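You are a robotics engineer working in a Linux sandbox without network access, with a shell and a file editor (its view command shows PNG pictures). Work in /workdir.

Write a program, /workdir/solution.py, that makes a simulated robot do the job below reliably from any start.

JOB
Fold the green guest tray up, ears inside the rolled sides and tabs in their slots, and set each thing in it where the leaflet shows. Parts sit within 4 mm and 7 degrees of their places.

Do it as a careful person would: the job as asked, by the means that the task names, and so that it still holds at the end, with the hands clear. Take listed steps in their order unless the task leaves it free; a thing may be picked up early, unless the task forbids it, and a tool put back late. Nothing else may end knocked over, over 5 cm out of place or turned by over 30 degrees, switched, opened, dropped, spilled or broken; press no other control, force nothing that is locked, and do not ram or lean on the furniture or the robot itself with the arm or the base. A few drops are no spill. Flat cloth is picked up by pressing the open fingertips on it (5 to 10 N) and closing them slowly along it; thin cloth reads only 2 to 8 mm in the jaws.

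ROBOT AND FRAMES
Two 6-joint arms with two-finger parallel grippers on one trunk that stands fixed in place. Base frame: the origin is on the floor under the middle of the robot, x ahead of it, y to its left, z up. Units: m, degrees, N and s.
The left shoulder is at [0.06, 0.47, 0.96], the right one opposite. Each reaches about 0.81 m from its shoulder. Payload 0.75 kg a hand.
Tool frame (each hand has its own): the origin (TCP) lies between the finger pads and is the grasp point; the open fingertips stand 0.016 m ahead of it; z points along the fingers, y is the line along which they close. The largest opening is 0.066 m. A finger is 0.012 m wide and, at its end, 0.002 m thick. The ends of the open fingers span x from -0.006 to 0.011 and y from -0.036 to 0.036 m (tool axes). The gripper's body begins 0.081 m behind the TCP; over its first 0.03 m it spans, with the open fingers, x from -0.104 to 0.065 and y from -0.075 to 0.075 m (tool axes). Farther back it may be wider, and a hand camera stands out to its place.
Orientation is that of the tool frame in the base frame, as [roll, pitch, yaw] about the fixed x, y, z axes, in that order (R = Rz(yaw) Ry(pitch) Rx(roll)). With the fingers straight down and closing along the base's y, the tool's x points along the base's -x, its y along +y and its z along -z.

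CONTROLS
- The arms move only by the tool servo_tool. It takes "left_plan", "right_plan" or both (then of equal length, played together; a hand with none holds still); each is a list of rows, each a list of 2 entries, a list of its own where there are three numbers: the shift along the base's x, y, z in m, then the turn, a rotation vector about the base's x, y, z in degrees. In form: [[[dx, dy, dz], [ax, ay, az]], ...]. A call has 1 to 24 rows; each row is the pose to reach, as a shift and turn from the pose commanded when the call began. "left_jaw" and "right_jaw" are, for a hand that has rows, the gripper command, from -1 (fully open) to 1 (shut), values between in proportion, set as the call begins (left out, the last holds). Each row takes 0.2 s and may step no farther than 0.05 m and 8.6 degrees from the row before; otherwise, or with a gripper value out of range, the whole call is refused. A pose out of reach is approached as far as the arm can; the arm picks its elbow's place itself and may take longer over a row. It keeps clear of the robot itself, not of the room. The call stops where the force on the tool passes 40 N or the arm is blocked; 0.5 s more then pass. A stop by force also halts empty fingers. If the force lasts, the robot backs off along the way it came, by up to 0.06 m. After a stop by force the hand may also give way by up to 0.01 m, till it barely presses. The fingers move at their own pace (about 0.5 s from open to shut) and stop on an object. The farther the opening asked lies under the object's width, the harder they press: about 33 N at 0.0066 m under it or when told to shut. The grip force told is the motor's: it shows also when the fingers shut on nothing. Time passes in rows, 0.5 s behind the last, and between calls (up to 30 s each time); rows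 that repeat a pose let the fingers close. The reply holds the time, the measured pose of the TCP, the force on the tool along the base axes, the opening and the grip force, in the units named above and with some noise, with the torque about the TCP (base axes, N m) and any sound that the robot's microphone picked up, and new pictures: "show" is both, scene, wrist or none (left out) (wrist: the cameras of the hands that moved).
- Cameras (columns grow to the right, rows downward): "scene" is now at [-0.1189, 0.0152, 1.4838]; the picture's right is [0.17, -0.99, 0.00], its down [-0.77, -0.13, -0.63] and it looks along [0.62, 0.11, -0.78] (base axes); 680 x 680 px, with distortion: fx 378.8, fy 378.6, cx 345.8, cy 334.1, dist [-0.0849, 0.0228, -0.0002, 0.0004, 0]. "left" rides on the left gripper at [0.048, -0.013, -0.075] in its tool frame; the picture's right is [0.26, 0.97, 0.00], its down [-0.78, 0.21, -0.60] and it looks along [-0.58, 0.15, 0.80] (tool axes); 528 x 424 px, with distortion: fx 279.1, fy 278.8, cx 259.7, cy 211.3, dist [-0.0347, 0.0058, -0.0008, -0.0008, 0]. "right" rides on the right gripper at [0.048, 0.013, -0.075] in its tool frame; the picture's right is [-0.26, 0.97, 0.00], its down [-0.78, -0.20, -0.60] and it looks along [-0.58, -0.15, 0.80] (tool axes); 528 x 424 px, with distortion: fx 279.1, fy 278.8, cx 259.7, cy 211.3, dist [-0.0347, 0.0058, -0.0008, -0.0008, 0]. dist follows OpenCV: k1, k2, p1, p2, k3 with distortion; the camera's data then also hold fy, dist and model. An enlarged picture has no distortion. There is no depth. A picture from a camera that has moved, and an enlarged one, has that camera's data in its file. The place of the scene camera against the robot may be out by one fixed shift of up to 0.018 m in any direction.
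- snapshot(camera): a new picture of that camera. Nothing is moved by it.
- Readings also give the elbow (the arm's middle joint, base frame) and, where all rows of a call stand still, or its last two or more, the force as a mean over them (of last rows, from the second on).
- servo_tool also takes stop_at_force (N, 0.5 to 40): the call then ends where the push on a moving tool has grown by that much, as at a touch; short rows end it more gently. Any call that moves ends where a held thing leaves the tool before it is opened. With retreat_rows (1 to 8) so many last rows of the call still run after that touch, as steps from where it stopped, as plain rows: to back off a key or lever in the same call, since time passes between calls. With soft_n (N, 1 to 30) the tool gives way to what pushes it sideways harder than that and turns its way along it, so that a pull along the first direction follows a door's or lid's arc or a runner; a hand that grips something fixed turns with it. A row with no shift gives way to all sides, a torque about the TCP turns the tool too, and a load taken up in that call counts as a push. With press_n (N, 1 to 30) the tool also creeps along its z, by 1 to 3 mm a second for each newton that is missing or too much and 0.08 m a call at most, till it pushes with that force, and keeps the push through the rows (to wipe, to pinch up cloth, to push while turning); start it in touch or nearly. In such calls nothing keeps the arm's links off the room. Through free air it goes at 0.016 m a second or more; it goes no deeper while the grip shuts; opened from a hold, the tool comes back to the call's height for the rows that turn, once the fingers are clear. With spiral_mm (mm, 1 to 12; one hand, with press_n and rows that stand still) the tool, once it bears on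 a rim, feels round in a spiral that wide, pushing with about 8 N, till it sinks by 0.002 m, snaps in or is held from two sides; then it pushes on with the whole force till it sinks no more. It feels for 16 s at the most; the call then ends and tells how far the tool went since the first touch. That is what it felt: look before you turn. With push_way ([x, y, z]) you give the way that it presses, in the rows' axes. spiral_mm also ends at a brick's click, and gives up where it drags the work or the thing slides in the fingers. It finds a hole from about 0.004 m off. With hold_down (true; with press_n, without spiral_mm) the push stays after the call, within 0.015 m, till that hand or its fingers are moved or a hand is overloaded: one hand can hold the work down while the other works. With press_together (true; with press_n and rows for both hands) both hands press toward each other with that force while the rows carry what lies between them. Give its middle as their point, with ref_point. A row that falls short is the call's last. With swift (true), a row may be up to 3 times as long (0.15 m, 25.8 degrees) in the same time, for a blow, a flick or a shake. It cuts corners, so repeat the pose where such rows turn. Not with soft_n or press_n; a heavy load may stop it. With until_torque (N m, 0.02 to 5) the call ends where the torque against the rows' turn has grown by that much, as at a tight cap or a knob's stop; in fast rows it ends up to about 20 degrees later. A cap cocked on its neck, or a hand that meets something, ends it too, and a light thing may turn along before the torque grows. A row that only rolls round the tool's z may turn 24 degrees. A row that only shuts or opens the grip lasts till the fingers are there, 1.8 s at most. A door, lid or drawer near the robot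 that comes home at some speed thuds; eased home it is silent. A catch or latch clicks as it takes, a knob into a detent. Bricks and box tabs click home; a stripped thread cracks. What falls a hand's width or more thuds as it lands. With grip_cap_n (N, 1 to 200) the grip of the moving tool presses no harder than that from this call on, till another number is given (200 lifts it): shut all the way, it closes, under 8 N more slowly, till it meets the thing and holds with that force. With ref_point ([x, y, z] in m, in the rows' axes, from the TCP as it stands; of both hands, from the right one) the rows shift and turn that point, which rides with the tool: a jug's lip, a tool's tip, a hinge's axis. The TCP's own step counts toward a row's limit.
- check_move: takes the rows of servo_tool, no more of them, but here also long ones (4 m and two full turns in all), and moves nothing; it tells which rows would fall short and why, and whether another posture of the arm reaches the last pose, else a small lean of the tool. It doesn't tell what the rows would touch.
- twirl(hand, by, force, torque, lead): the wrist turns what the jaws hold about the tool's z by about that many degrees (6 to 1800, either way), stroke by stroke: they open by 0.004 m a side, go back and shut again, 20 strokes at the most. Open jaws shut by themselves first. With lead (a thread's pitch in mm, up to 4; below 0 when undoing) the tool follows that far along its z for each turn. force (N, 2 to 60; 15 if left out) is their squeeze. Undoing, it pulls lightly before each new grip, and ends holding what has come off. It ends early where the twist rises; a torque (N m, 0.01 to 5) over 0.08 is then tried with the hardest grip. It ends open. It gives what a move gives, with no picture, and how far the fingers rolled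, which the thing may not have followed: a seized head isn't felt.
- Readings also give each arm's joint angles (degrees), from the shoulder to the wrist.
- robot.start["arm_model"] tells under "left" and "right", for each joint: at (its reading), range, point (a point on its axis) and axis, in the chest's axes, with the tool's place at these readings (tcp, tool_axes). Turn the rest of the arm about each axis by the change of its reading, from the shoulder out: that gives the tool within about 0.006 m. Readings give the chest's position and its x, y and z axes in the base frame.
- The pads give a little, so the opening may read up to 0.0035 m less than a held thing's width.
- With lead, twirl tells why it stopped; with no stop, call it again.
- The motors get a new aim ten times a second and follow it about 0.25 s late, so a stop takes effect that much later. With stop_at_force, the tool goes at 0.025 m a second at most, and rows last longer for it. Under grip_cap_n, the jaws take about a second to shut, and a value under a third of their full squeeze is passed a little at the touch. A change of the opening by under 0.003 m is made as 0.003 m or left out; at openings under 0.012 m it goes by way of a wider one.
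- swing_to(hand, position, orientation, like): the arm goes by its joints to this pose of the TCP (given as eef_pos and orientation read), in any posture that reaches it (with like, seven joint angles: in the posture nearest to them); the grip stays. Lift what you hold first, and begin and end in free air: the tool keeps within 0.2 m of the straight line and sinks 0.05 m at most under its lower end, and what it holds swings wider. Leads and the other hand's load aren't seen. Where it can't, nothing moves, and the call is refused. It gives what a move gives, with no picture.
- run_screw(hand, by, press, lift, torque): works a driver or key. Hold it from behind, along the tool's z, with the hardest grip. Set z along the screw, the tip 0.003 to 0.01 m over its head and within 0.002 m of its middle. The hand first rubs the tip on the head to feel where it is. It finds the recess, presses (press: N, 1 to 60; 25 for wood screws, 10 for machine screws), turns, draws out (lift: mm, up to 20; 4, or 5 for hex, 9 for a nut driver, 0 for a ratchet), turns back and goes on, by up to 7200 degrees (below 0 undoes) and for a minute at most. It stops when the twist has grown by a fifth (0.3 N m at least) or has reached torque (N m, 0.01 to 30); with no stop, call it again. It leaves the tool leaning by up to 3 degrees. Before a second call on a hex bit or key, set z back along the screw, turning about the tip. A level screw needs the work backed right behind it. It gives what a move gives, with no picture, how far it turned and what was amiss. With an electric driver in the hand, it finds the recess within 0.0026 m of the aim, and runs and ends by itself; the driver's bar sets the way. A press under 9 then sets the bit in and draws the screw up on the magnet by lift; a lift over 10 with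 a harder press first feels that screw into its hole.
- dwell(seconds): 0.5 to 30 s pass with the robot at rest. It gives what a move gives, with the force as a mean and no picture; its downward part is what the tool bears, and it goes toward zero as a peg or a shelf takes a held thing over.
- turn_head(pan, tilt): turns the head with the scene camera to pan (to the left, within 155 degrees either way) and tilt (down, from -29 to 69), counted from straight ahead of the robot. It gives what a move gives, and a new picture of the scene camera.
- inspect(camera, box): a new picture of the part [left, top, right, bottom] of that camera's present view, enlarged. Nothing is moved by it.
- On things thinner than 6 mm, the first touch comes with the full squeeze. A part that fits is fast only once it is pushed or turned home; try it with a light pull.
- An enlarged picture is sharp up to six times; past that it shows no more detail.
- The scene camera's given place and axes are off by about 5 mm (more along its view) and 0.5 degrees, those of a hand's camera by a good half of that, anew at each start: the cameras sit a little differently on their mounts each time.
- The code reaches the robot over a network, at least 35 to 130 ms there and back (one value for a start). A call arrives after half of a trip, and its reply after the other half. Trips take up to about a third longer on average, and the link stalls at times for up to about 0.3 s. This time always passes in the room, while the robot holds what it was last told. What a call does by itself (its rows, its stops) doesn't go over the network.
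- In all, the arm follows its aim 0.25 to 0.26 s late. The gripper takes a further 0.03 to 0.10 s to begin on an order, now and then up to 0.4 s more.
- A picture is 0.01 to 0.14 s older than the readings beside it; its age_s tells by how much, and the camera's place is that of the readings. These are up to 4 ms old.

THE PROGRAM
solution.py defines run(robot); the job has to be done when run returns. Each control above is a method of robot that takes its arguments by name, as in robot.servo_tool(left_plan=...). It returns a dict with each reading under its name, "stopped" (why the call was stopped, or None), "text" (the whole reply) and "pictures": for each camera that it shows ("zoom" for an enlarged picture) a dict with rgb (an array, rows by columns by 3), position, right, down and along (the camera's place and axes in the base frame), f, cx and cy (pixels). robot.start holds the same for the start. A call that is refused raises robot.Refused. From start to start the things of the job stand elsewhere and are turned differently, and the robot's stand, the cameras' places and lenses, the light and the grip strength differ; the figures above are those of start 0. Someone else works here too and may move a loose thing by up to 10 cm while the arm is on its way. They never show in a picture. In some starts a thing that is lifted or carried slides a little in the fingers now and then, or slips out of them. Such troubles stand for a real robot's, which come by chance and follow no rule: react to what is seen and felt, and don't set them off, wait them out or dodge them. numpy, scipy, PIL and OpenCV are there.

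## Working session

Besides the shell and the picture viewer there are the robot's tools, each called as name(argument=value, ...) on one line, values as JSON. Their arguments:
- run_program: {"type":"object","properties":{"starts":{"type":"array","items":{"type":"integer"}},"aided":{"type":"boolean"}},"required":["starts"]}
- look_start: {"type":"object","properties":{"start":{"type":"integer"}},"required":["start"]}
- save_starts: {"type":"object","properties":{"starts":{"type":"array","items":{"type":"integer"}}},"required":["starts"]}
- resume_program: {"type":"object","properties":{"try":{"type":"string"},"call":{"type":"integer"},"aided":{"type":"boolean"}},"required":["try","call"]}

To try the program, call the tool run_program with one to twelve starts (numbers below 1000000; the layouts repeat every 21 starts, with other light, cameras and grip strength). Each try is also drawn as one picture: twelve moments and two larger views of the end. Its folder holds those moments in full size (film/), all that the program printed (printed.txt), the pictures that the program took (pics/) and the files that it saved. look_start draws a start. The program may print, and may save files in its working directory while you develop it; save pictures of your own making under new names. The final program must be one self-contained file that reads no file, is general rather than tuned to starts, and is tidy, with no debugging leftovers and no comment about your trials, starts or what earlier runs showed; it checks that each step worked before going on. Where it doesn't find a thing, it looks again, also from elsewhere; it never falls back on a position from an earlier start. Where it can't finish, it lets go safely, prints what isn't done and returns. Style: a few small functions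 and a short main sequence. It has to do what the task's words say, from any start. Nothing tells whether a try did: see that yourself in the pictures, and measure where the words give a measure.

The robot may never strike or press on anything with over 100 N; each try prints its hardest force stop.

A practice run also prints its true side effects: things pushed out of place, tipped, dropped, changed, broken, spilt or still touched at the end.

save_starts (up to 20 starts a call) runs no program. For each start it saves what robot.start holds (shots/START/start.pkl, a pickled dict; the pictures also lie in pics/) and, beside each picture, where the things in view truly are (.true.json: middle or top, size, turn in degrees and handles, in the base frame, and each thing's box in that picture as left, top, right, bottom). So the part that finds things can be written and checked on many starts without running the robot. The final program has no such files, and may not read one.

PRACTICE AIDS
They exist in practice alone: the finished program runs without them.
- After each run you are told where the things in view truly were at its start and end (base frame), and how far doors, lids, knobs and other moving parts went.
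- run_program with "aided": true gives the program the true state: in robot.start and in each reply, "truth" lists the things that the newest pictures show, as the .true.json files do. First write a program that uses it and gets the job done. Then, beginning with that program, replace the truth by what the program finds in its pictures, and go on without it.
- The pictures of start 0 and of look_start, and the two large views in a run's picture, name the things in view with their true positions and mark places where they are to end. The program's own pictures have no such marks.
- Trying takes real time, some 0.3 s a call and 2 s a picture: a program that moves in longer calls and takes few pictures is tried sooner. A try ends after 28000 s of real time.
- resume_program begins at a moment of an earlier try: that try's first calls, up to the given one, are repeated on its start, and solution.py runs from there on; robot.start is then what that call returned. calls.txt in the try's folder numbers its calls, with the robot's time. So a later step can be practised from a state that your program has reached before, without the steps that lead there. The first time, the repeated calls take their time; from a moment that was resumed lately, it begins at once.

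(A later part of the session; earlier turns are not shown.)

```bash
cd /workdir && wc -l src/*.py h/*.py && cat build.sh && cat src/00_head.py src/10_arm.py
```

```text
  113 src/00_head.py
  259 src/10_arm.py
  131 src/20_view.py
  176 src/30_tray.py
   46 src/35_state.py
   68 src/40_calib.py
  112 src/50_things.py
   38 src/55_room.py
   75 src/60_plan.py
   90 src/65_bench.py
  133 src/70_fold.py
   99 src/75_steps.py
   60 src/80_carry.py
  128 src/85_order.py
   42 h/aided.py
   25 h/collect.py
   76 h/harness.py
    3 h/quiet.py
    6 h/r.py
   25 h/trace.py
    9 h/x1.py
   12 h/x2.py
    8 h/x3.py
   12 h/x4.py
 1746 total
#!/bin/bash
# build.sh [dev scripts]: all of src, then the harness and the given dev scripts
cd /workdir
if [ -z "$1" ]; then cat src/*.py > solution.py; else cat src/*.py h/harness.py > solution.py; for f in "$@"; do cat h/$f.py >> solution.py; done; fi
python3 -m py_compile solution.py
"""Fold the green guest tray and set the five things in it.

Lengths are in mm, angles in degrees, forces in N. The axes are those of the base frame,
with z counted from the table top. Poses are 4 x 4 matrices. A hand's pose is that of the
point between its fingertips.
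"""
from copy import copy
from dataclasses import dataclass, field, replace
from itertools import islice, product

import cv2
import numpy as np
from scipy import ndimage
from scipy.optimize import least_squares
from scipy.spatial import cKDTree

TABLE_HEIGHT = 740.0
X, Y, Z = np.eye(3)
ZERO = np.zeros(3)


class Setback(Exception):
    """A step did not go as planned; look again and retry."""


class GiveUp(Exception):
    """The job cannot be finished."""


# ---------------------------------------------------------------- geometry

def cos(angle):
    return np.cos(np.radians(angle))


def sin(angle):
    return np.sin(np.radians(angle))


def wrap(angle, period=360):
    return (angle + period / 2) % period - period / 2


def unit(vectors):
    return vectors / (np.linalg.norm(vectors, axis=-1, keepdims=True) + 1e-12)


def turn(axis, angle=1.0):
    """Rotation matrix for the rotation vector axis * angle."""
    return cv2.Rodrigues(np.radians(np.asarray(axis, float) * angle))[0]


def rotation_vector(rotation):
    return np.degrees(cv2.Rodrigues(np.ascontiguousarray(rotation))[0].ravel())


def frame(origin=ZERO, axes=np.eye(3)):
    pose = np.eye(4)
    pose[:3, :3], pose[:3, 3] = axes, origin
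    return pose


def flat_pose(x, y, yaw, z=0.0):
    return frame([x, y, z], turn(Z, yaw))


def mirror(face, side):
    return np.diag([face, side, 1.0, 1.0])


def pointing(lean, toward, azimuth):
    """Axes of a hand that points down, its body leaning to one azimuth and its camera on another."""
    return turn(turn(Z, toward) @ Y, lean) @ turn(Z, azimuth + 180) @ turn(Y, 180)


def yaw_of(pose):
    return np.degrees(np.arctan2(pose[1, 0], pose[0, 0]))


def nudge(change):
    """Pose for a shift and a rotation vector, given as six numbers."""
    return frame(change[:3], turn(change[3:]))


def swing(point, axis, angle):
    """Pose that turns space about a line."""
    rotation = turn(axis, angle)
    return frame(point - rotation @ point, rotation)


def inverse(pose):
    return frame(-pose[:3, :3].T @ pose[:3, 3], pose[:3, :3].T)


def apply(pose, points):
    return np.asarray(points) @ pose[:3, :3].T + pose[:3, 3]


def difference(start, end):
    """Shift and rotation vector that lead from one pose to another."""
    return end[:3, 3] - start[:3, 3], rotation_vector(end[:3, :3] @ start[:3, :3].T)


def apart(start, end):
    """Distance and angle between two poses."""
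    return np.linalg.norm(difference(start, end), axis=1)


def blend(start, end, part):
    shift, rotation = difference(start, end)
    return frame(start[:3, 3] + part * shift, turn(rotation, part) @ start[:3, :3])


# ---------------------------------------------------------------- the arms

SHOULDER = np.array([60.0, 470.0, 960.0 - TABLE_HEIGHT])
UPPER_ARM, FOREARM, WRIST_TO_TIP, TCP_TO_TIP = 305.9, 300.0, 215.7, 16.0
TOOL_IN_WRIST = np.array([[0.0, 0, 1], [0, 1, 0], [-1, 0, 0]])
WIDEST, CLEAR_HEIGHT, LEAFLET_SLOPE = 66.0, 125.0, 0.38
STIFFNESS = np.array([43, 265, 227, 10, 37, 10.4]) * np.pi / 180   # N m per degree
FRICTION = np.array([0.14, 0.107, 0.40, 0.18, 0.18, 0.12])         # degrees that a joint lags
LINK_MOMENTS = np.array([3.95, 2.6, 0.07])                         # N m, with the link level


def chain(side, joints):
    """Joint axes, a point on each, link directions and the hand's pose."""
    upper = turn(Z, joints[0]) @ turn(Y, joints[1])
    fore = upper @ turn(Y, joints[2] - 90)
    rolled = fore @ turn(X, joints[3])
    hand = rolled @ turn(Y, joints[4])
    shoulder = SHOULDER * [1, side, 1]
    elbow = shoulder + UPPER_ARM * upper[:, 2]
    wrist = elbow + FOREARM * fore[:, 0]
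    axes = np.array([Z, upper[:, 1], upper[:, 1], fore[:, 0], rolled[:, 1], hand[:, 0]])
    points = np.array([shoulder, shoulder, elbow, wrist, wrist, wrist])
    links = np.array([upper[:, 2], fore[:, 0], hand[:, 0]])
    pose = frame(wrist + WRIST_TO_TIP * hand[:, 0], hand @ turn(X, joints[5]) @ TOOL_IN_WRIST)
    return axes, points, links, pose


def forward(side, joints):
    return chain(side, joints)[3]


def shoulder_to_wrist(side, pose):
    return pose[:3, 3] - WRIST_TO_TIP * pose[:3, 2] - SHOULDER * [1, side, 1]


def solve(side, pose):
    """Joint angles for a pose, with the elbow up and the wrist bent forward."""
    way = shoulder_to_wrist(side, pose)
    span = min(np.linalg.norm(way), UPPER_ARM + FOREARM - 0.1)
    pan = np.degrees(np.arctan2(way[1], way[0]))
    rise = np.arctan2(way[2], np.hypot(way[0], way[1]))
    rise += np.arccos((UPPER_ARM**2 + span**2 - FOREARM**2) / (2 * UPPER_ARM * span))
    lean = 90 - np.degrees(rise)
    elbow = np.degrees(np.arccos((span**2 - UPPER_ARM**2 - FOREARM**2) / (2 * UPPER_ARM * FOREARM)))
    m = (turn(Z, pan) @ turn(Y, lean + elbow - 90)).T @ pose[:3, :3] @ TOOL_IN_WRIST.T
    wrist = np.arctan2([m[1, 0], np.hypot(m[0, 1], m[0, 2]), m[0, 1]], [-m[2, 0], m[0, 0], m[0, 2]])
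    return np.r_[pan, lean, elbow, np.degrees(wrist)]


def sag(side, joints):
    """How far the arm's weight bends each joint."""
    axes, _, links, _ = chain(side, joints)
    carried = np.array([[1, 1, 1], [1, 1, 1], [0, 1, 1], [0, 0, 1], [0, 0, 1], [0, 0, 1]])
    return (axes @ np.cross(links, -Z).T * carried) @ LINK_MOMENTS / STIFFNESS


def wind_up(side, joints, force):
    """How far past its place each joint has to be aimed for the fingertips to exert a force."""
    axes, points, _, pose = chain(side, joints)
    return (axes * np.cross(pose[:3, 3] - points, force)).sum(1) / 1000 / STIFFNESS


@dataclass
class Step:
    """A pose to move to, the opening to have on the way and the force to exert there."""
    pose: np.ndarray
    jaws: float
    force: np.ndarray = field(default_factory=ZERO.copy)
    pace: float = 20.0          # mm for each row
    exact: bool = False         # work off the hand's error there
    holding: bool = False       # something is carried and must not leave the fingers
    squeeze: float = 200.0      # the most that the fingers may press
    wait: float = 0.0           # seconds to stay there

    def moved(self, pose):
        """The step as seen from a frame in which its own has this pose, mirrored or not."""
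        mirror = np.diag([1, np.sign(np.linalg.det(pose)), 1, 1])
        return replace(self, pose=pose @ self.pose @ mirror, force=pose[:3, :3] @ self.force)


class Hand:
    """One arm, with a model of its soft joints and of the errors of its readings."""

    def __init__(self, name, side, reply):
        self.name, self.side = name, side
        self.offsets, self.foot_error, self.mount_error = np.zeros(6), np.eye(4), np.eye(4)
        self.extra_lag, self.drive = np.zeros(6), np.zeros(6)
        self.read(reply)
        self.resync()
        self.aim, self.force = self.joints, ZERO

    def read(self, reply):
        roll, pitch, yaw = reply[self.name + "_orientation"]
        tcp = frame(np.array(reply[self.name + "_eef_pos"]) * 1000 - TABLE_HEIGHT * Z,
                    turn(Z, yaw) @ turn(Y, pitch) @ turn(X, roll))
        self.reading = solve(self.side, tcp @ frame(TCP_TO_TIP * Z))
        self.opening = reply[self.name + "_opening"] * 1000

    @property
    def joints(self):
        return self.reading + self.offsets

    @property
    def pose(self):
        return self.pose_at(self.joints)

    def pose_at(self, joints):
        return self.foot_error @ forward(self.side, joints)

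    def joints_for(self, pose):
        return solve(self.side, inverse(self.foot_error) @ pose)

    def camera(self, reading, stated):
        """True pose of the hand's camera, from the pose that the robot states for it."""
        mount = inverse(forward(self.side, reading)) @ stated
        return self.pose_at(reading + self.offsets) @ mount @ self.mount_error

    def resync(self):
        """Take over the robot's command after it has reset it to the measured pose."""
        self.command = self.tcp(self.reading - sag(self.side, self.joints))

    def learn(self):
        """Put half of an error down to friction and half to the command not being where it was thought."""
        extra = self.extra_lag + self.drive * (self.aim - self.joints) / 2
        self.extra_lag = np.clip(extra, -0.12, 0.12)
        shift, rotation = difference(self.tcp(self.aim - self.offsets), self.tcp(self.reading))
        self.command = frame(self.command[:3, 3] + shift / 2, turn(rotation, 0.5) @ self.command[:3, :3])

    def tcp(self, reading):
        return forward(self.side, reading) @ frame(-TCP_TO_TIP * Z)

    def targets(self, steps):
        """One pair of joint angles and force for each row on the way through the steps."""
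        pose, force, targets = self.pose_at(self.aim), self.force, []
        for step in steps:
            distance, angle = apart(pose, step.pose)
            count = int(np.ceil(max(distance / step.pace, angle / 5,
                                    np.linalg.norm(step.force - force) / 4, 1)))
            parts = np.arange(1, count + 1) / count
            for part in np.r_[parts[:-1], 1 - np.array([0.45, 0.18, 0.06, 0]) / count] if step.exact else parts:
                targets.append((self.joints_for(blend(pose, step.pose, part)),
                                force + part * (step.force - force)))
            pose, force = step.pose, step.force
        return targets

    def rows(self, targets, moving):
        """Rows for servo_tool, with sag, friction and the wanted force allowed for."""
        start, rows, self.drive = self.command, [], np.zeros(6)
        before = self.joints + wind_up(self.side, self.joints, self.force)
        for self.aim, self.force in targets:
            wanted = self.aim + wind_up(self.side, self.aim, self.force)
            self.drive, before = np.clip(self.drive + (wanted - before) / 0.06, -1, 1) * moving, wanted
            bend = sag(self.side, self.aim)
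            lag = FRICTION + self.extra_lag + [0, 0.66 * abs(bend[1]), 0, 0, 0, 0]
            tcp = self.tcp(wanted - self.offsets - bend + self.drive * lag)
            excess = max(apart(self.command, tcp) / [48, 8.3])
            self.command = tcp if excess < 1 else blend(self.command, tcp, 1 / excess)
            shift, rotation = difference(start, self.command)
            rows.append([list(shift / 1000), list(rotation)])
        return rows


class Rig:
    """The robot: two hands, of which one moves at a time, and the cameras."""

    def __init__(self, robot):
        self.robot = robot
        self.hands = [Hand("left", 1, robot.start), Hand("right", -1, robot.start)]
        self.scene_error, self.clicks = np.eye(4), 0
        self.back = np.inf      # x that the hands keep in front of when they travel
        self.scene_picture = robot.start["pictures"]["scene"]

    def other(self, hand):
        return self.hands[hand is self.hands[0]]

    def call(self, control, **arguments):
        reply = getattr(self.robot, control)(**arguments)
        self.clicks += str(reply.get("heard")).count("click")
        for hand in self.hands:
            if hand.name + "_eef_pos" in reply:
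                hand.read(reply)
        return reply

    def play(self, hand, targets, step):
        """Move a hand through the targets while the other one keeps its pose and its push."""
        idle = self.other(hand)
        while targets:
            batch, targets = targets[:24], targets[24:]
            plans = {hand.name + "_plan": hand.rows(batch, True),
                     idle.name + "_plan": idle.rows([(idle.aim, idle.force)] * len(batch), False),
                     hand.name + "_jaw": float(np.clip(1 - 2 * step.jaws / WIDEST, -1, 1))}
            stopped = self.call("servo_tool", grip_cap_n=step.squeeze, **plans)["stopped"]
            if not stopped:
                continue
            hand.resync()
            idle.resync()
            if step.holding or "held thing" not in stopped:
                hand.aim, hand.force = hand.joints, ZERO
                raise Setback(stopped)
            done = np.argmin([apart(hand.pose, hand.pose_at(aim))[0] for aim, _ in batch])
            targets = batch[min(done + 1, len(batch) - 1):] + targets

    def settle(self, hand, step):
        """Work off what is left of a hand's error in free air."""
        for _ in range(3):
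            if (apart(hand.pose, step.pose) < [1, 0.6]).all():
                return
            hand.learn()
            self.play(hand, [(hand.aim, hand.force)] * 2, step)

    def follow(self, hand, steps):
        """Move a hand through steps, in as few calls as they allow."""
        pending = []
        for step, following in zip(steps, steps[1:] + [None]):
            pending.append(step)
            if step.exact or step.wait or not following or (following.jaws, following.squeeze) != (step.jaws, step.squeeze):
                self.play(hand, hand.targets(pending + [step]), step)
                pending = []
            if step.exact:
                self.settle(hand, step)
            if step.wait:
                self.call("dwell", seconds=step.wait)

    def travel(self, hand, step):
        """Swing a hand by its joints to a step, high over the table and clear of the leaflets on the way."""
        def clear(pose, height):
            pose = frame(max(height - pose[2, 3], 0) * Z) @ pose
            x, _, z = hand_points(replace(step, pose=pose)).T
            return frame(min(self.back + (z * LEAFLET_SLOPE - x).min(), 0) * X) @ pose

        start, goal = (clear(pose, CLEAR_HEIGHT) for pose in (hand.pose_at(hand.aim), step.pose))
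        first, last = hand.joints_for(start), hand.joints_for(goal)
        parts = np.linspace(0, 1, int(np.abs(last - first).max() // 10) + 2)
        route = [clear(hand.pose_at(first + part * (last - first)), blend(start, goal, part)[2, 3]) for part in parts]
        self.follow(hand, [replace(step, pose=pose, pace=30, exact=False) for pose in route] + [step])

    def park(self, hand):
        pose = frame([330, 450 * hand.side, 190], pointing(0, 0, 180 - 30 * hand.side))
        if apart(hand.pose, pose)[0] > 20:
            self.travel(hand, Step(pose, WIDEST))

    def hand_view(self, hand):
        view = View(self.robot.snapshot(camera=hand.name)["pictures"][hand.name])
        view.pose = hand.camera(hand.reading, view.stated)
        return view

    def turn_head(self, pan, tilt):
        self.scene_picture = self.call("turn_head", pan=pan, tilt=tilt)["pictures"]["scene"]
        return View(self.scene_picture, self.scene_error)

    def zoom(self, point, size):
        """Enlarged view of the scene camera, so many mm across at a point."""
        whole = View(self.scene_picture, self.scene_error)
        half = whole.focal[0] * size / 2 / ((point - whole.eye) @ whole.pose[:3, 2])
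        middle = np.clip(whole.project(point), half, np.array(whole.rgb.shape[1::-1]) - 1 - half)
        reply = self.robot.inspect(camera="scene", box=[int(edge) for edge in np.r_[middle - half, middle + half]])
        return View(reply["pictures"]["zoom"], self.scene_error)
```

```bash
cd /workdir && cat src/20_view.py src/30_tray.py src/35_state.py
```

```text
# ---------------------------------------------------------------- pictures

class View:
    """A picture without distortion, and the pose of the camera that took it."""

    def __init__(self, picture, error=np.eye(4)):
        self.focal = np.array([picture["f"], picture.get("fy") or picture["f"]])
        self.centre = np.array([picture["cx"], picture["cy"]])
        self.rgb = np.asarray(picture["rgb"])
        if picture.get("dist") is not None:
            lens = np.vstack([np.column_stack([np.diag(self.focal), self.centre]), Z])
            self.rgb = cv2.undistort(self.rgb, lens, np.array(picture["dist"], float))
        self.rgb = self.rgb.astype(np.float32)
        axes = np.column_stack([picture[name] for name in ("right", "down", "along")])
        self.stated = frame(np.array(picture["position"]) * 1000 - TABLE_HEIGHT * Z, axes)
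        self.pose = error @ self.stated

    @property
    def eye(self):
        return self.pose[:3, 3]

    def project(self, points):
        local = (points - self.eye) @ self.pose[:3, :3]
        return self.centre + self.focal * local[..., :2] / np.maximum(local[..., 2:], 5)

    def rays(self, pixels):
        slopes = (pixels - self.centre) / self.focal
        return slopes @ self.pose[:3, :2].T + self.pose[:3, 2]

    def on_level(self, pixels, height=0.0):
        """Where the rays through these pixels meet a level plane."""
        rays = self.rays(pixels)
        return self.eye + rays * (height - self.eye[2]) / np.minimum(rays[..., 2:], -1e-3)

    def sample(self, image, pixels):
        return ndimage.map_coordinates(image, [pixels[..., 1], pixels[..., 0]], order=1, mode="nearest")

    def contains(self, pixels, border=4):
        return ((pixels > border) & (pixels < np.array(self.rgb.shape[1::-1]) - 1 - border)).all(-1)

    def paint(self, polygons):
        """Mask of the pixels covered by polygons in space."""
        mask = np.zeros(self.rgb.shape[:2], np.uint8)
        for polygon in polygons:
            corners = np.clip(self.project(polygon), -3e4, 3e4)
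            cv2.fillPoly(mask, [np.round(corners * 16).astype(np.int32)], 1, shift=4)
        return mask > 0


def opened(mask, width):
    return cv2.morphologyEx(mask.astype(np.uint8), cv2.MORPH_OPEN, np.ones((width, width), np.uint8)) > 0


def grown(mask, width):
    return cv2.dilate(mask.astype(np.uint8), np.ones((2 * width + 1,) * 2, np.uint8)) > 0


def blobs(mask, smallest):
    """Masks of the connected parts of a mask, the largest first."""
    _, labels, stats, _ = cv2.connectedComponentsWithStats(mask.astype(np.uint8), connectivity=4)
    areas = stats[1:, cv2.CC_STAT_AREA]
    return [labels == index + 1 for index in np.argsort(-areas) if areas[index] >= smallest]


def pixels_of(mask):
    return np.argwhere(mask)[:, ::-1].astype(float)


def borders(view, strength, inside):
    """Points where an image falls off steeply beside a mask, with the outward normals there."""
    smooth = cv2.GaussianBlur(strength, (0, 0), 0.9)
    fall = -np.dstack(np.gradient(smooth)[::-1])
    steep = np.linalg.norm(fall, axis=2)
    candidates = grown(inside, 3) & (steep > 2) & (steep > 0.12 * smooth)
    points, normals = pixels_of(candidates), unit(fall[candidates])
    before, here, after = (view.sample(steep, points + k * normals) for k in (-1, 0, 1))
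    points += normals * (0.5 * (before - after) / np.minimum(before - 2 * here + after, -1e-6))[:, None]
    within = view.sample(smooth, points - 2.5 * normals)
    beyond = np.minimum(*(view.sample(smooth, points + k * normals) for k in (1.5, 3)))
    good = (here >= before) & (here > after) & (beyond < 0.5 * within) & view.contains(points)
    good &= view.sample(inside.astype(np.float32), points - 2.5 * normals) > 0.5
    return points[good], normals[good]


def draw(view, outline):
    """Pixels and outward normals of an outline in space."""
    points, tangents, outwards = outline
    pixels = view.project(points)
    across = unit(view.project(points + tangents) - pixels)[:, ::-1] * [1, -1]
    return pixels, across * np.sign(((view.project(points + outwards) - pixels) * across).sum(1))[:, None]


def match(view, seen, outline, gate):
    """Pair border points with the nearest like-facing points of an outline in space."""
    (pixels, normals), (drawn, across) = seen, draw(view, outline)
    spacing = 2 * view.focal[0] / np.linalg.norm(outline[0] - view.eye, axis=1).min()
    weight = 2 * gate + 2 * spacing
    distance, nearest = cKDTree(np.c_[drawn, weight * across]).query(np.c_[pixels, weight * normals])
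    miss = ((drawn[nearest] - pixels) * across[nearest]).sum(1)
    good = (distance < 1.3 * gate + spacing) & (np.abs(miss) < gate)
    return good, nearest, across[nearest]


def fit(model, sights, prior, spread, gates, start=None):
    """Adjust numbers so that outlines meet the borders seen.

    model(numbers) gives a pair of camera pose and thing's pose for each sight, which is a view,
    its border points and the thing's outline. Returns the numbers and each sight's share of
    border points that were met.
    """
    def misses(numbers, pairs, gate):
        errors = [(numbers - prior) / spread]
        for (view, _, _), (camera, thing), (points, pixels, across) in zip(sights, model(numbers), pairs):
            view.pose = camera
            miss = ((view.project(apply(thing, points)) - pixels) * across).sum(1) / (0.3 * gate)
            errors.append(np.sign(miss) * np.sqrt(np.log1p(miss**2) * 40 / (len(miss) + 100)))
        return np.concatenate(errors)

    numbers, shares = np.array(prior if start is None else start, float), []
    for gate in gates:
        pairs, shares = [], []
        for (view, seen, outline), (camera, thing) in zip(sights, model(numbers)):
            view.pose = inverse(thing) @ camera
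            good, nearest, across = match(view, seen, outline, gate)
            pairs.append((outline[0][nearest[good]], seen[0][good], across[good]))
            shares.append(good.sum() / max(len(good), 1))
        numbers = least_squares(misses, numbers, x_scale=spread, max_nfev=6, args=(pairs, gate)).x
    misses(numbers, pairs, gates[-1])
    return numbers, np.array(shares)


# ---------------------------------------------------------------- the tray

CARD = 1.6
HALF_WIDTH, HALF_LENGTH, WALL = 56.0, 105.9, 42.1
EAR_CREASE, END_FLAP = 103.5, 87.1
FRONT, BACK, LEFT, RIGHT = -1, 1, 1, -1
STANDING = 58.0             # from this angle on a long wall can be gripped
UPRIGHT = 83.0              # from this angle on its ears lie low enough for an end to roll over them


@dataclass
class Panel:
    """A panel as it lies in the flat blank, and the crease that joins it to its parent."""
    parent: object
    pivot: tuple
    axis: np.ndarray
    corners: np.ndarray


def blank_panels():
    def flat(corners, face=1, side=1):
        return np.array([[x * face, y * side, CARD / 2] for x, y in corners])

    def strip(near, far, near_half, far_half, side):
        return flat([(-near_half, near), (near_half, near), (far_half, far), (-far_half, far)], side=side)

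    panels = {"base": Panel(None, (0, 0), Z, strip(-105.9, 105.9, 56, 56, 1))}
    for face in (FRONT, BACK):
        corners = flat([(56, -103.5), (98.2, -103.5), (98.2, 103.5), (56, 103.5)], face)
        panels["wall", face] = Panel("base", (56 * face, 0), -face * Y, corners)
    for face, side in product((FRONT, BACK), (LEFT, RIGHT)):
        corners = flat([(58, 103.5), (96.5, 103.5), (94.4, 130), (81.1, 155.2), (62, 155.2)], face, side)
        panels["ear", face, side] = Panel(("wall", face), (0, EAR_CREASE * side), side * X, corners)
    for side in (LEFT, RIGHT):
        panels["outer", side] = Panel("base", (0, 105.9 * side), side * X, strip(105.9, 147.9, 56.4, 56.4, side))
        panels["top", side] = Panel(("outer", side), (0, 147.9 * side), side * X, strip(147.9, 152.6, 55.4, 55.4, side))
        panels["inner", side] = Panel(("top", side), (0, 152.6 * side), side * X,
                                      strip(152.6, 193, 53.4, 50.7, side))
    return panels


PANELS = blank_panels()
SLOTS = [np.array([[x * face, y * side, CARD] for x, y in ((17.6, 99.3), (41.3, 99.3), (41.3, 102.8), (17.6, 102.8))])
         for face, side in product((FRONT, BACK), (LEFT, RIGHT))]


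def rim(corners, spacing=3.0):
    """Points along a polygon's edges, with the edges' directions and the way out of the polygon."""
    points, tangents, outwards = [], [], []
    for start, end in zip(corners, np.roll(corners, -1, 0)):
        count = int(np.linalg.norm(end - start) / spacing) + 1
        tangent, away = unit(end - start), start - corners.mean(0)
        points.append(start + np.outer((np.arange(count) + 0.5) / count, end - start))
        tangents.append([tangent] * count)
        outwards.append([unit(away - tangent * (away @ tangent))] * count)
    return np.vstack(points), np.vstack(tangents), np.vstack(outwards)


def joined(outlines):
    return tuple(np.vstack(part) for part in zip(*outlines))


def chosen(outline, which):
    return tuple(part[which] for part in outline)


RIMS = {name: rim(panel.corners) for name, panel in PANELS.items()}
SLOT_RIMS = joined((points, tangents, -outwards) for points, tangents, outwards in map(rim, SLOTS))


@dataclass
class Tray:
    """The tray's pose (x to the back, y to the left) and the angle of each crease."""
    pose: np.ndarray
    angles: dict = field(default_factory=lambda: dict.fromkeys(PANELS, 0.0))
    clicked: set = field(default_factory=set)       # the sides whose tabs were heard going home

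    def placed(self, name):
        """Pose that takes a panel from the flat blank to its place in the tray's frame."""
        panel = PANELS[name]
        if panel.parent is None:
            return np.eye(4)
        return self.placed(panel.parent) @ swing(np.r_[panel.pivot, CARD / 2], panel.axis, self.angles[name])

    def rolled(self, side):
        """The slope of an end's inner panel: 0 in the flat blank, 270 with its tabs in their slots."""
        return sum(self.angles[name, side] for name in ("outer", "top", "inner"))

    def locked(self, side):
        return side in self.clicked and self.rolled(side) > 240

    def polygons(self):
        return [apply(self.pose @ self.placed(name), panel.corners) for name, panel in PANELS.items()]

    def outline(self, view):
        """The edges at which the green ends in a view, in the tray's frame: the silhouette, slots and cut edges."""
        eye, polygons, rims, cuts = apply(inverse(self.pose), view.eye), [], [], []
        for name, (points, tangents, outwards) in RIMS.items():
            pose = self.placed(name)
            points, tangents, outwards = apply(pose, points), tangents @ pose[:3, :3].T, outwards @ pose[:3, :3].T
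            normal = pose[:3, 2] * np.sign(pose[:3, 2] @ (eye - points[0]))
            edge_on = (unit(eye - points) * outwards).sum(1)
            polygons.append(apply(pose, PANELS[name].corners))
            crease = (edge_on > 0) & (np.abs(tangents[:, 0]) > 0.999) & (name[0] in ("outer", "top", "inner"))
            top = (edge_on > 0.4) & (outwards[:, 2] > 0.5) & (name[0] in ("wall", "ear"))
            rims.append(chosen((points + np.where(crease, -1, 1)[:, None] * normal * CARD / 2, tangents, outwards), ~top))
            cuts += [(points[top] + way * CARD / 2, tangents[top], np.tile(-way, (top.sum(), 1))) for way in (normal, -normal)]
        rims, cuts = joined(rims), joined(cuts)
        cuts = joined([SLOT_RIMS, chosen(cuts, covered(eye, polygons, cuts[0] - 2.5 * cuts[2], -np.inf))])
        return joined([chosen(rims, ~covered(eye, polygons, rims[0] + 3 * rims[2], -np.inf)),
                       chosen(cuts, ~covered(eye, polygons, cuts[0], 1.2))])


def covered(eye, polygons, points, depth):
    """Which points are in line with one of some convex polygons, as seen from the eye, and so far behind it."""
    result = np.zeros(len(points), bool)
    for corners in np.array([polygon[[0, 1, 2, 3, -1]] for polygon in polygons]) - eye:
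        sides = np.cross(corners, np.roll(corners, -1, 0))
        turning = np.sign(sides[0] @ corners[2])
        away = unit(sides.sum(0)) * turning
        result |= ((points - eye) @ sides.T * turning >= 0).all(1) & ((points - eye - corners[0]) @ away > depth)
    return result


def green(view):
    red, grn, blue = cv2.split(cv2.GaussianBlur(view.rgb, (0, 0), 0.8))
    return (grn - red > 0.16 * grn + 3) & (grn > 1.05 * blue)


def gripper(view):
    """Mask of the dark parts of the robot."""
    smooth = cv2.GaussianBlur(view.rgb, (0, 0), 0.8)
    return opened((smooth.max(2) < 105) & (np.ptp(smooth, axis=2) < 0.3 * smooth.max(2) + 4) & ~green(view), 5)


def card_mask(view, tray, slack):
    """The green in a view that belongs to the tray and not to the leaflet."""
    expected = grown(view.paint(tray.polygons()), slack)
    mask = np.zeros_like(expected)
    for blob in blobs(green(view), 60):
        if expected[blob].mean() > 0.5:
            mask |= blob
    return mask


def card_sight(view, tray, slack, things=()):
    """A view, the borders of the card in it apart from those along hands and things, and the tray's outline."""
    points, normals = borders(view, view.rgb[..., 1] - view.rgb[..., 0], card_mask(view, tray, slack))
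    hiding = np.any([gripper(view)] + [silhouette(view, thing, thing.pose) for thing in things], 0)
    clear = view.sample(grown(hiding, 3).astype(np.float32), points) < 0.5
    return view, (points[clear], normals[clear]), tray.outline(view)


def spread_on_table(view, mask):
    """Middle, direction of the short axis and area of a mask that is laid on the table."""
    points = view.on_level(pixels_of(mask))
    weights = ((points - view.eye) @ view.pose[:3, 2])**3 / (view.eye[2] * view.focal.prod())
    middle = np.average(points, 0, weights)
    short = np.linalg.eigh(np.cov(points[:, :2].T, aweights=weights))[1][:, 0]
    return middle, wrap(np.degrees(np.arctan2(short[1], short[0])), 180), weights.sum()


def roughly_place(view, tray):
    """Shift and turn the tray onto the largest green patch that lies on the table."""
    patches = [spread_on_table(view, blob) for blob in blobs(grown(opened(green(view), 3), 3), 800)[:12]]
    patches = [patch for patch in patches if patch[0][0] < 620 and patch[2] > 15000]
    if not patches:
        raise Setback("the tray is not in view")
    middle, direction, _ = max(patches, key=lambda patch: patch[2])
    tray.pose = flat_pose(*middle[:2], direction)
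    for _ in range(2):
        drawn, drawn_direction, _ = spread_on_table(view, view.paint(tray.polygons()))
        x, y, _ = tray.pose[:3, 3] + middle - drawn
        tray.pose = flat_pose(x, y, yaw_of(tray.pose) + wrap(direction - drawn_direction, 180))


# ---------------------------------------------------------------- how the tray lies and how far it is folded

ROLL = np.array([[0, 0, 0], [36, 1, 1], [45, 15, 10], [51, 59, 33], [89.5, 89, 91.5]])


def fit_pose(tray, sight, gates):
    """Shift and turn the tray onto the borders seen; returns the share of them that it meets."""
    camera, start = sight[0].pose, tray.pose
    numbers, shares = fit(lambda numbers: [(camera, start @ flat_pose(*numbers))], [sight], ZERO, [30, 30, 10], gates)
    tray.pose = start @ flat_pose(*numbers)
    return shares[0]


def fit_angles(tray, view, seen, coarse):
    """Set each crease to the angle at which the most of the tray's outline is borne out by the borders seen."""
    def likeness(change):
        points, tangents, outwards = replace(tray, angles=tray.angles | change).outline(view)
        pixels, across = draw(view, (apply(tray.pose, points), tangents @ tray.pose[:3, :3].T, outwards @ tray.pose[:3, :3].T))
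        misses = tree.query(np.c_[pixels, 3 * across], distance_upper_bound=9)[0]
        return (np.exp(-(misses / (3.5 if coarse else 2))**2) - 0.3)[view.contains(pixels)].sum()

    tree = cKDTree(np.c_[seen[0], 3 * seen[1]])
    for name in tray.angles:
        hidden = name[0] == "ear" and tray.rolled(name[2]) > 100
        if name[0] not in ("wall", "ear", "outer") or hidden:
            continue
        angles = range(-36 * (name[0] == "ear"), 101, 4) if coarse else tray.angles[name] + np.arange(-3, 4)
        changes = [{}] + [{name: angle} for angle in angles]
        if coarse and name[0] == "outer":
            states = np.vstack([np.linspace(start, end, 7)[1:] for start, end in zip(ROLL, ROLL[1:])])
            changes += [dict(zip(product(("outer", "top", "inner"), name[1:]), state)) for state in states]
        tray.angles |= max(changes, key=lambda change: likeness(change) - 2 * bool(change))


def measure_tray(view, tray, things):
    """Find the tray's pose and angles anew; returns the share of the green borders that they explain."""
    def sight():
        return card_sight(view, tray, 40, things)

    fit_pose(tray, sight(), (40, 25, 15, 9, 5, 3))
    for coarse in (True, True, False):
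        fit_angles(tray, view, sight()[1], coarse)
        share = fit_pose(tray, sight(), (6, 3, 2))
    return share
```

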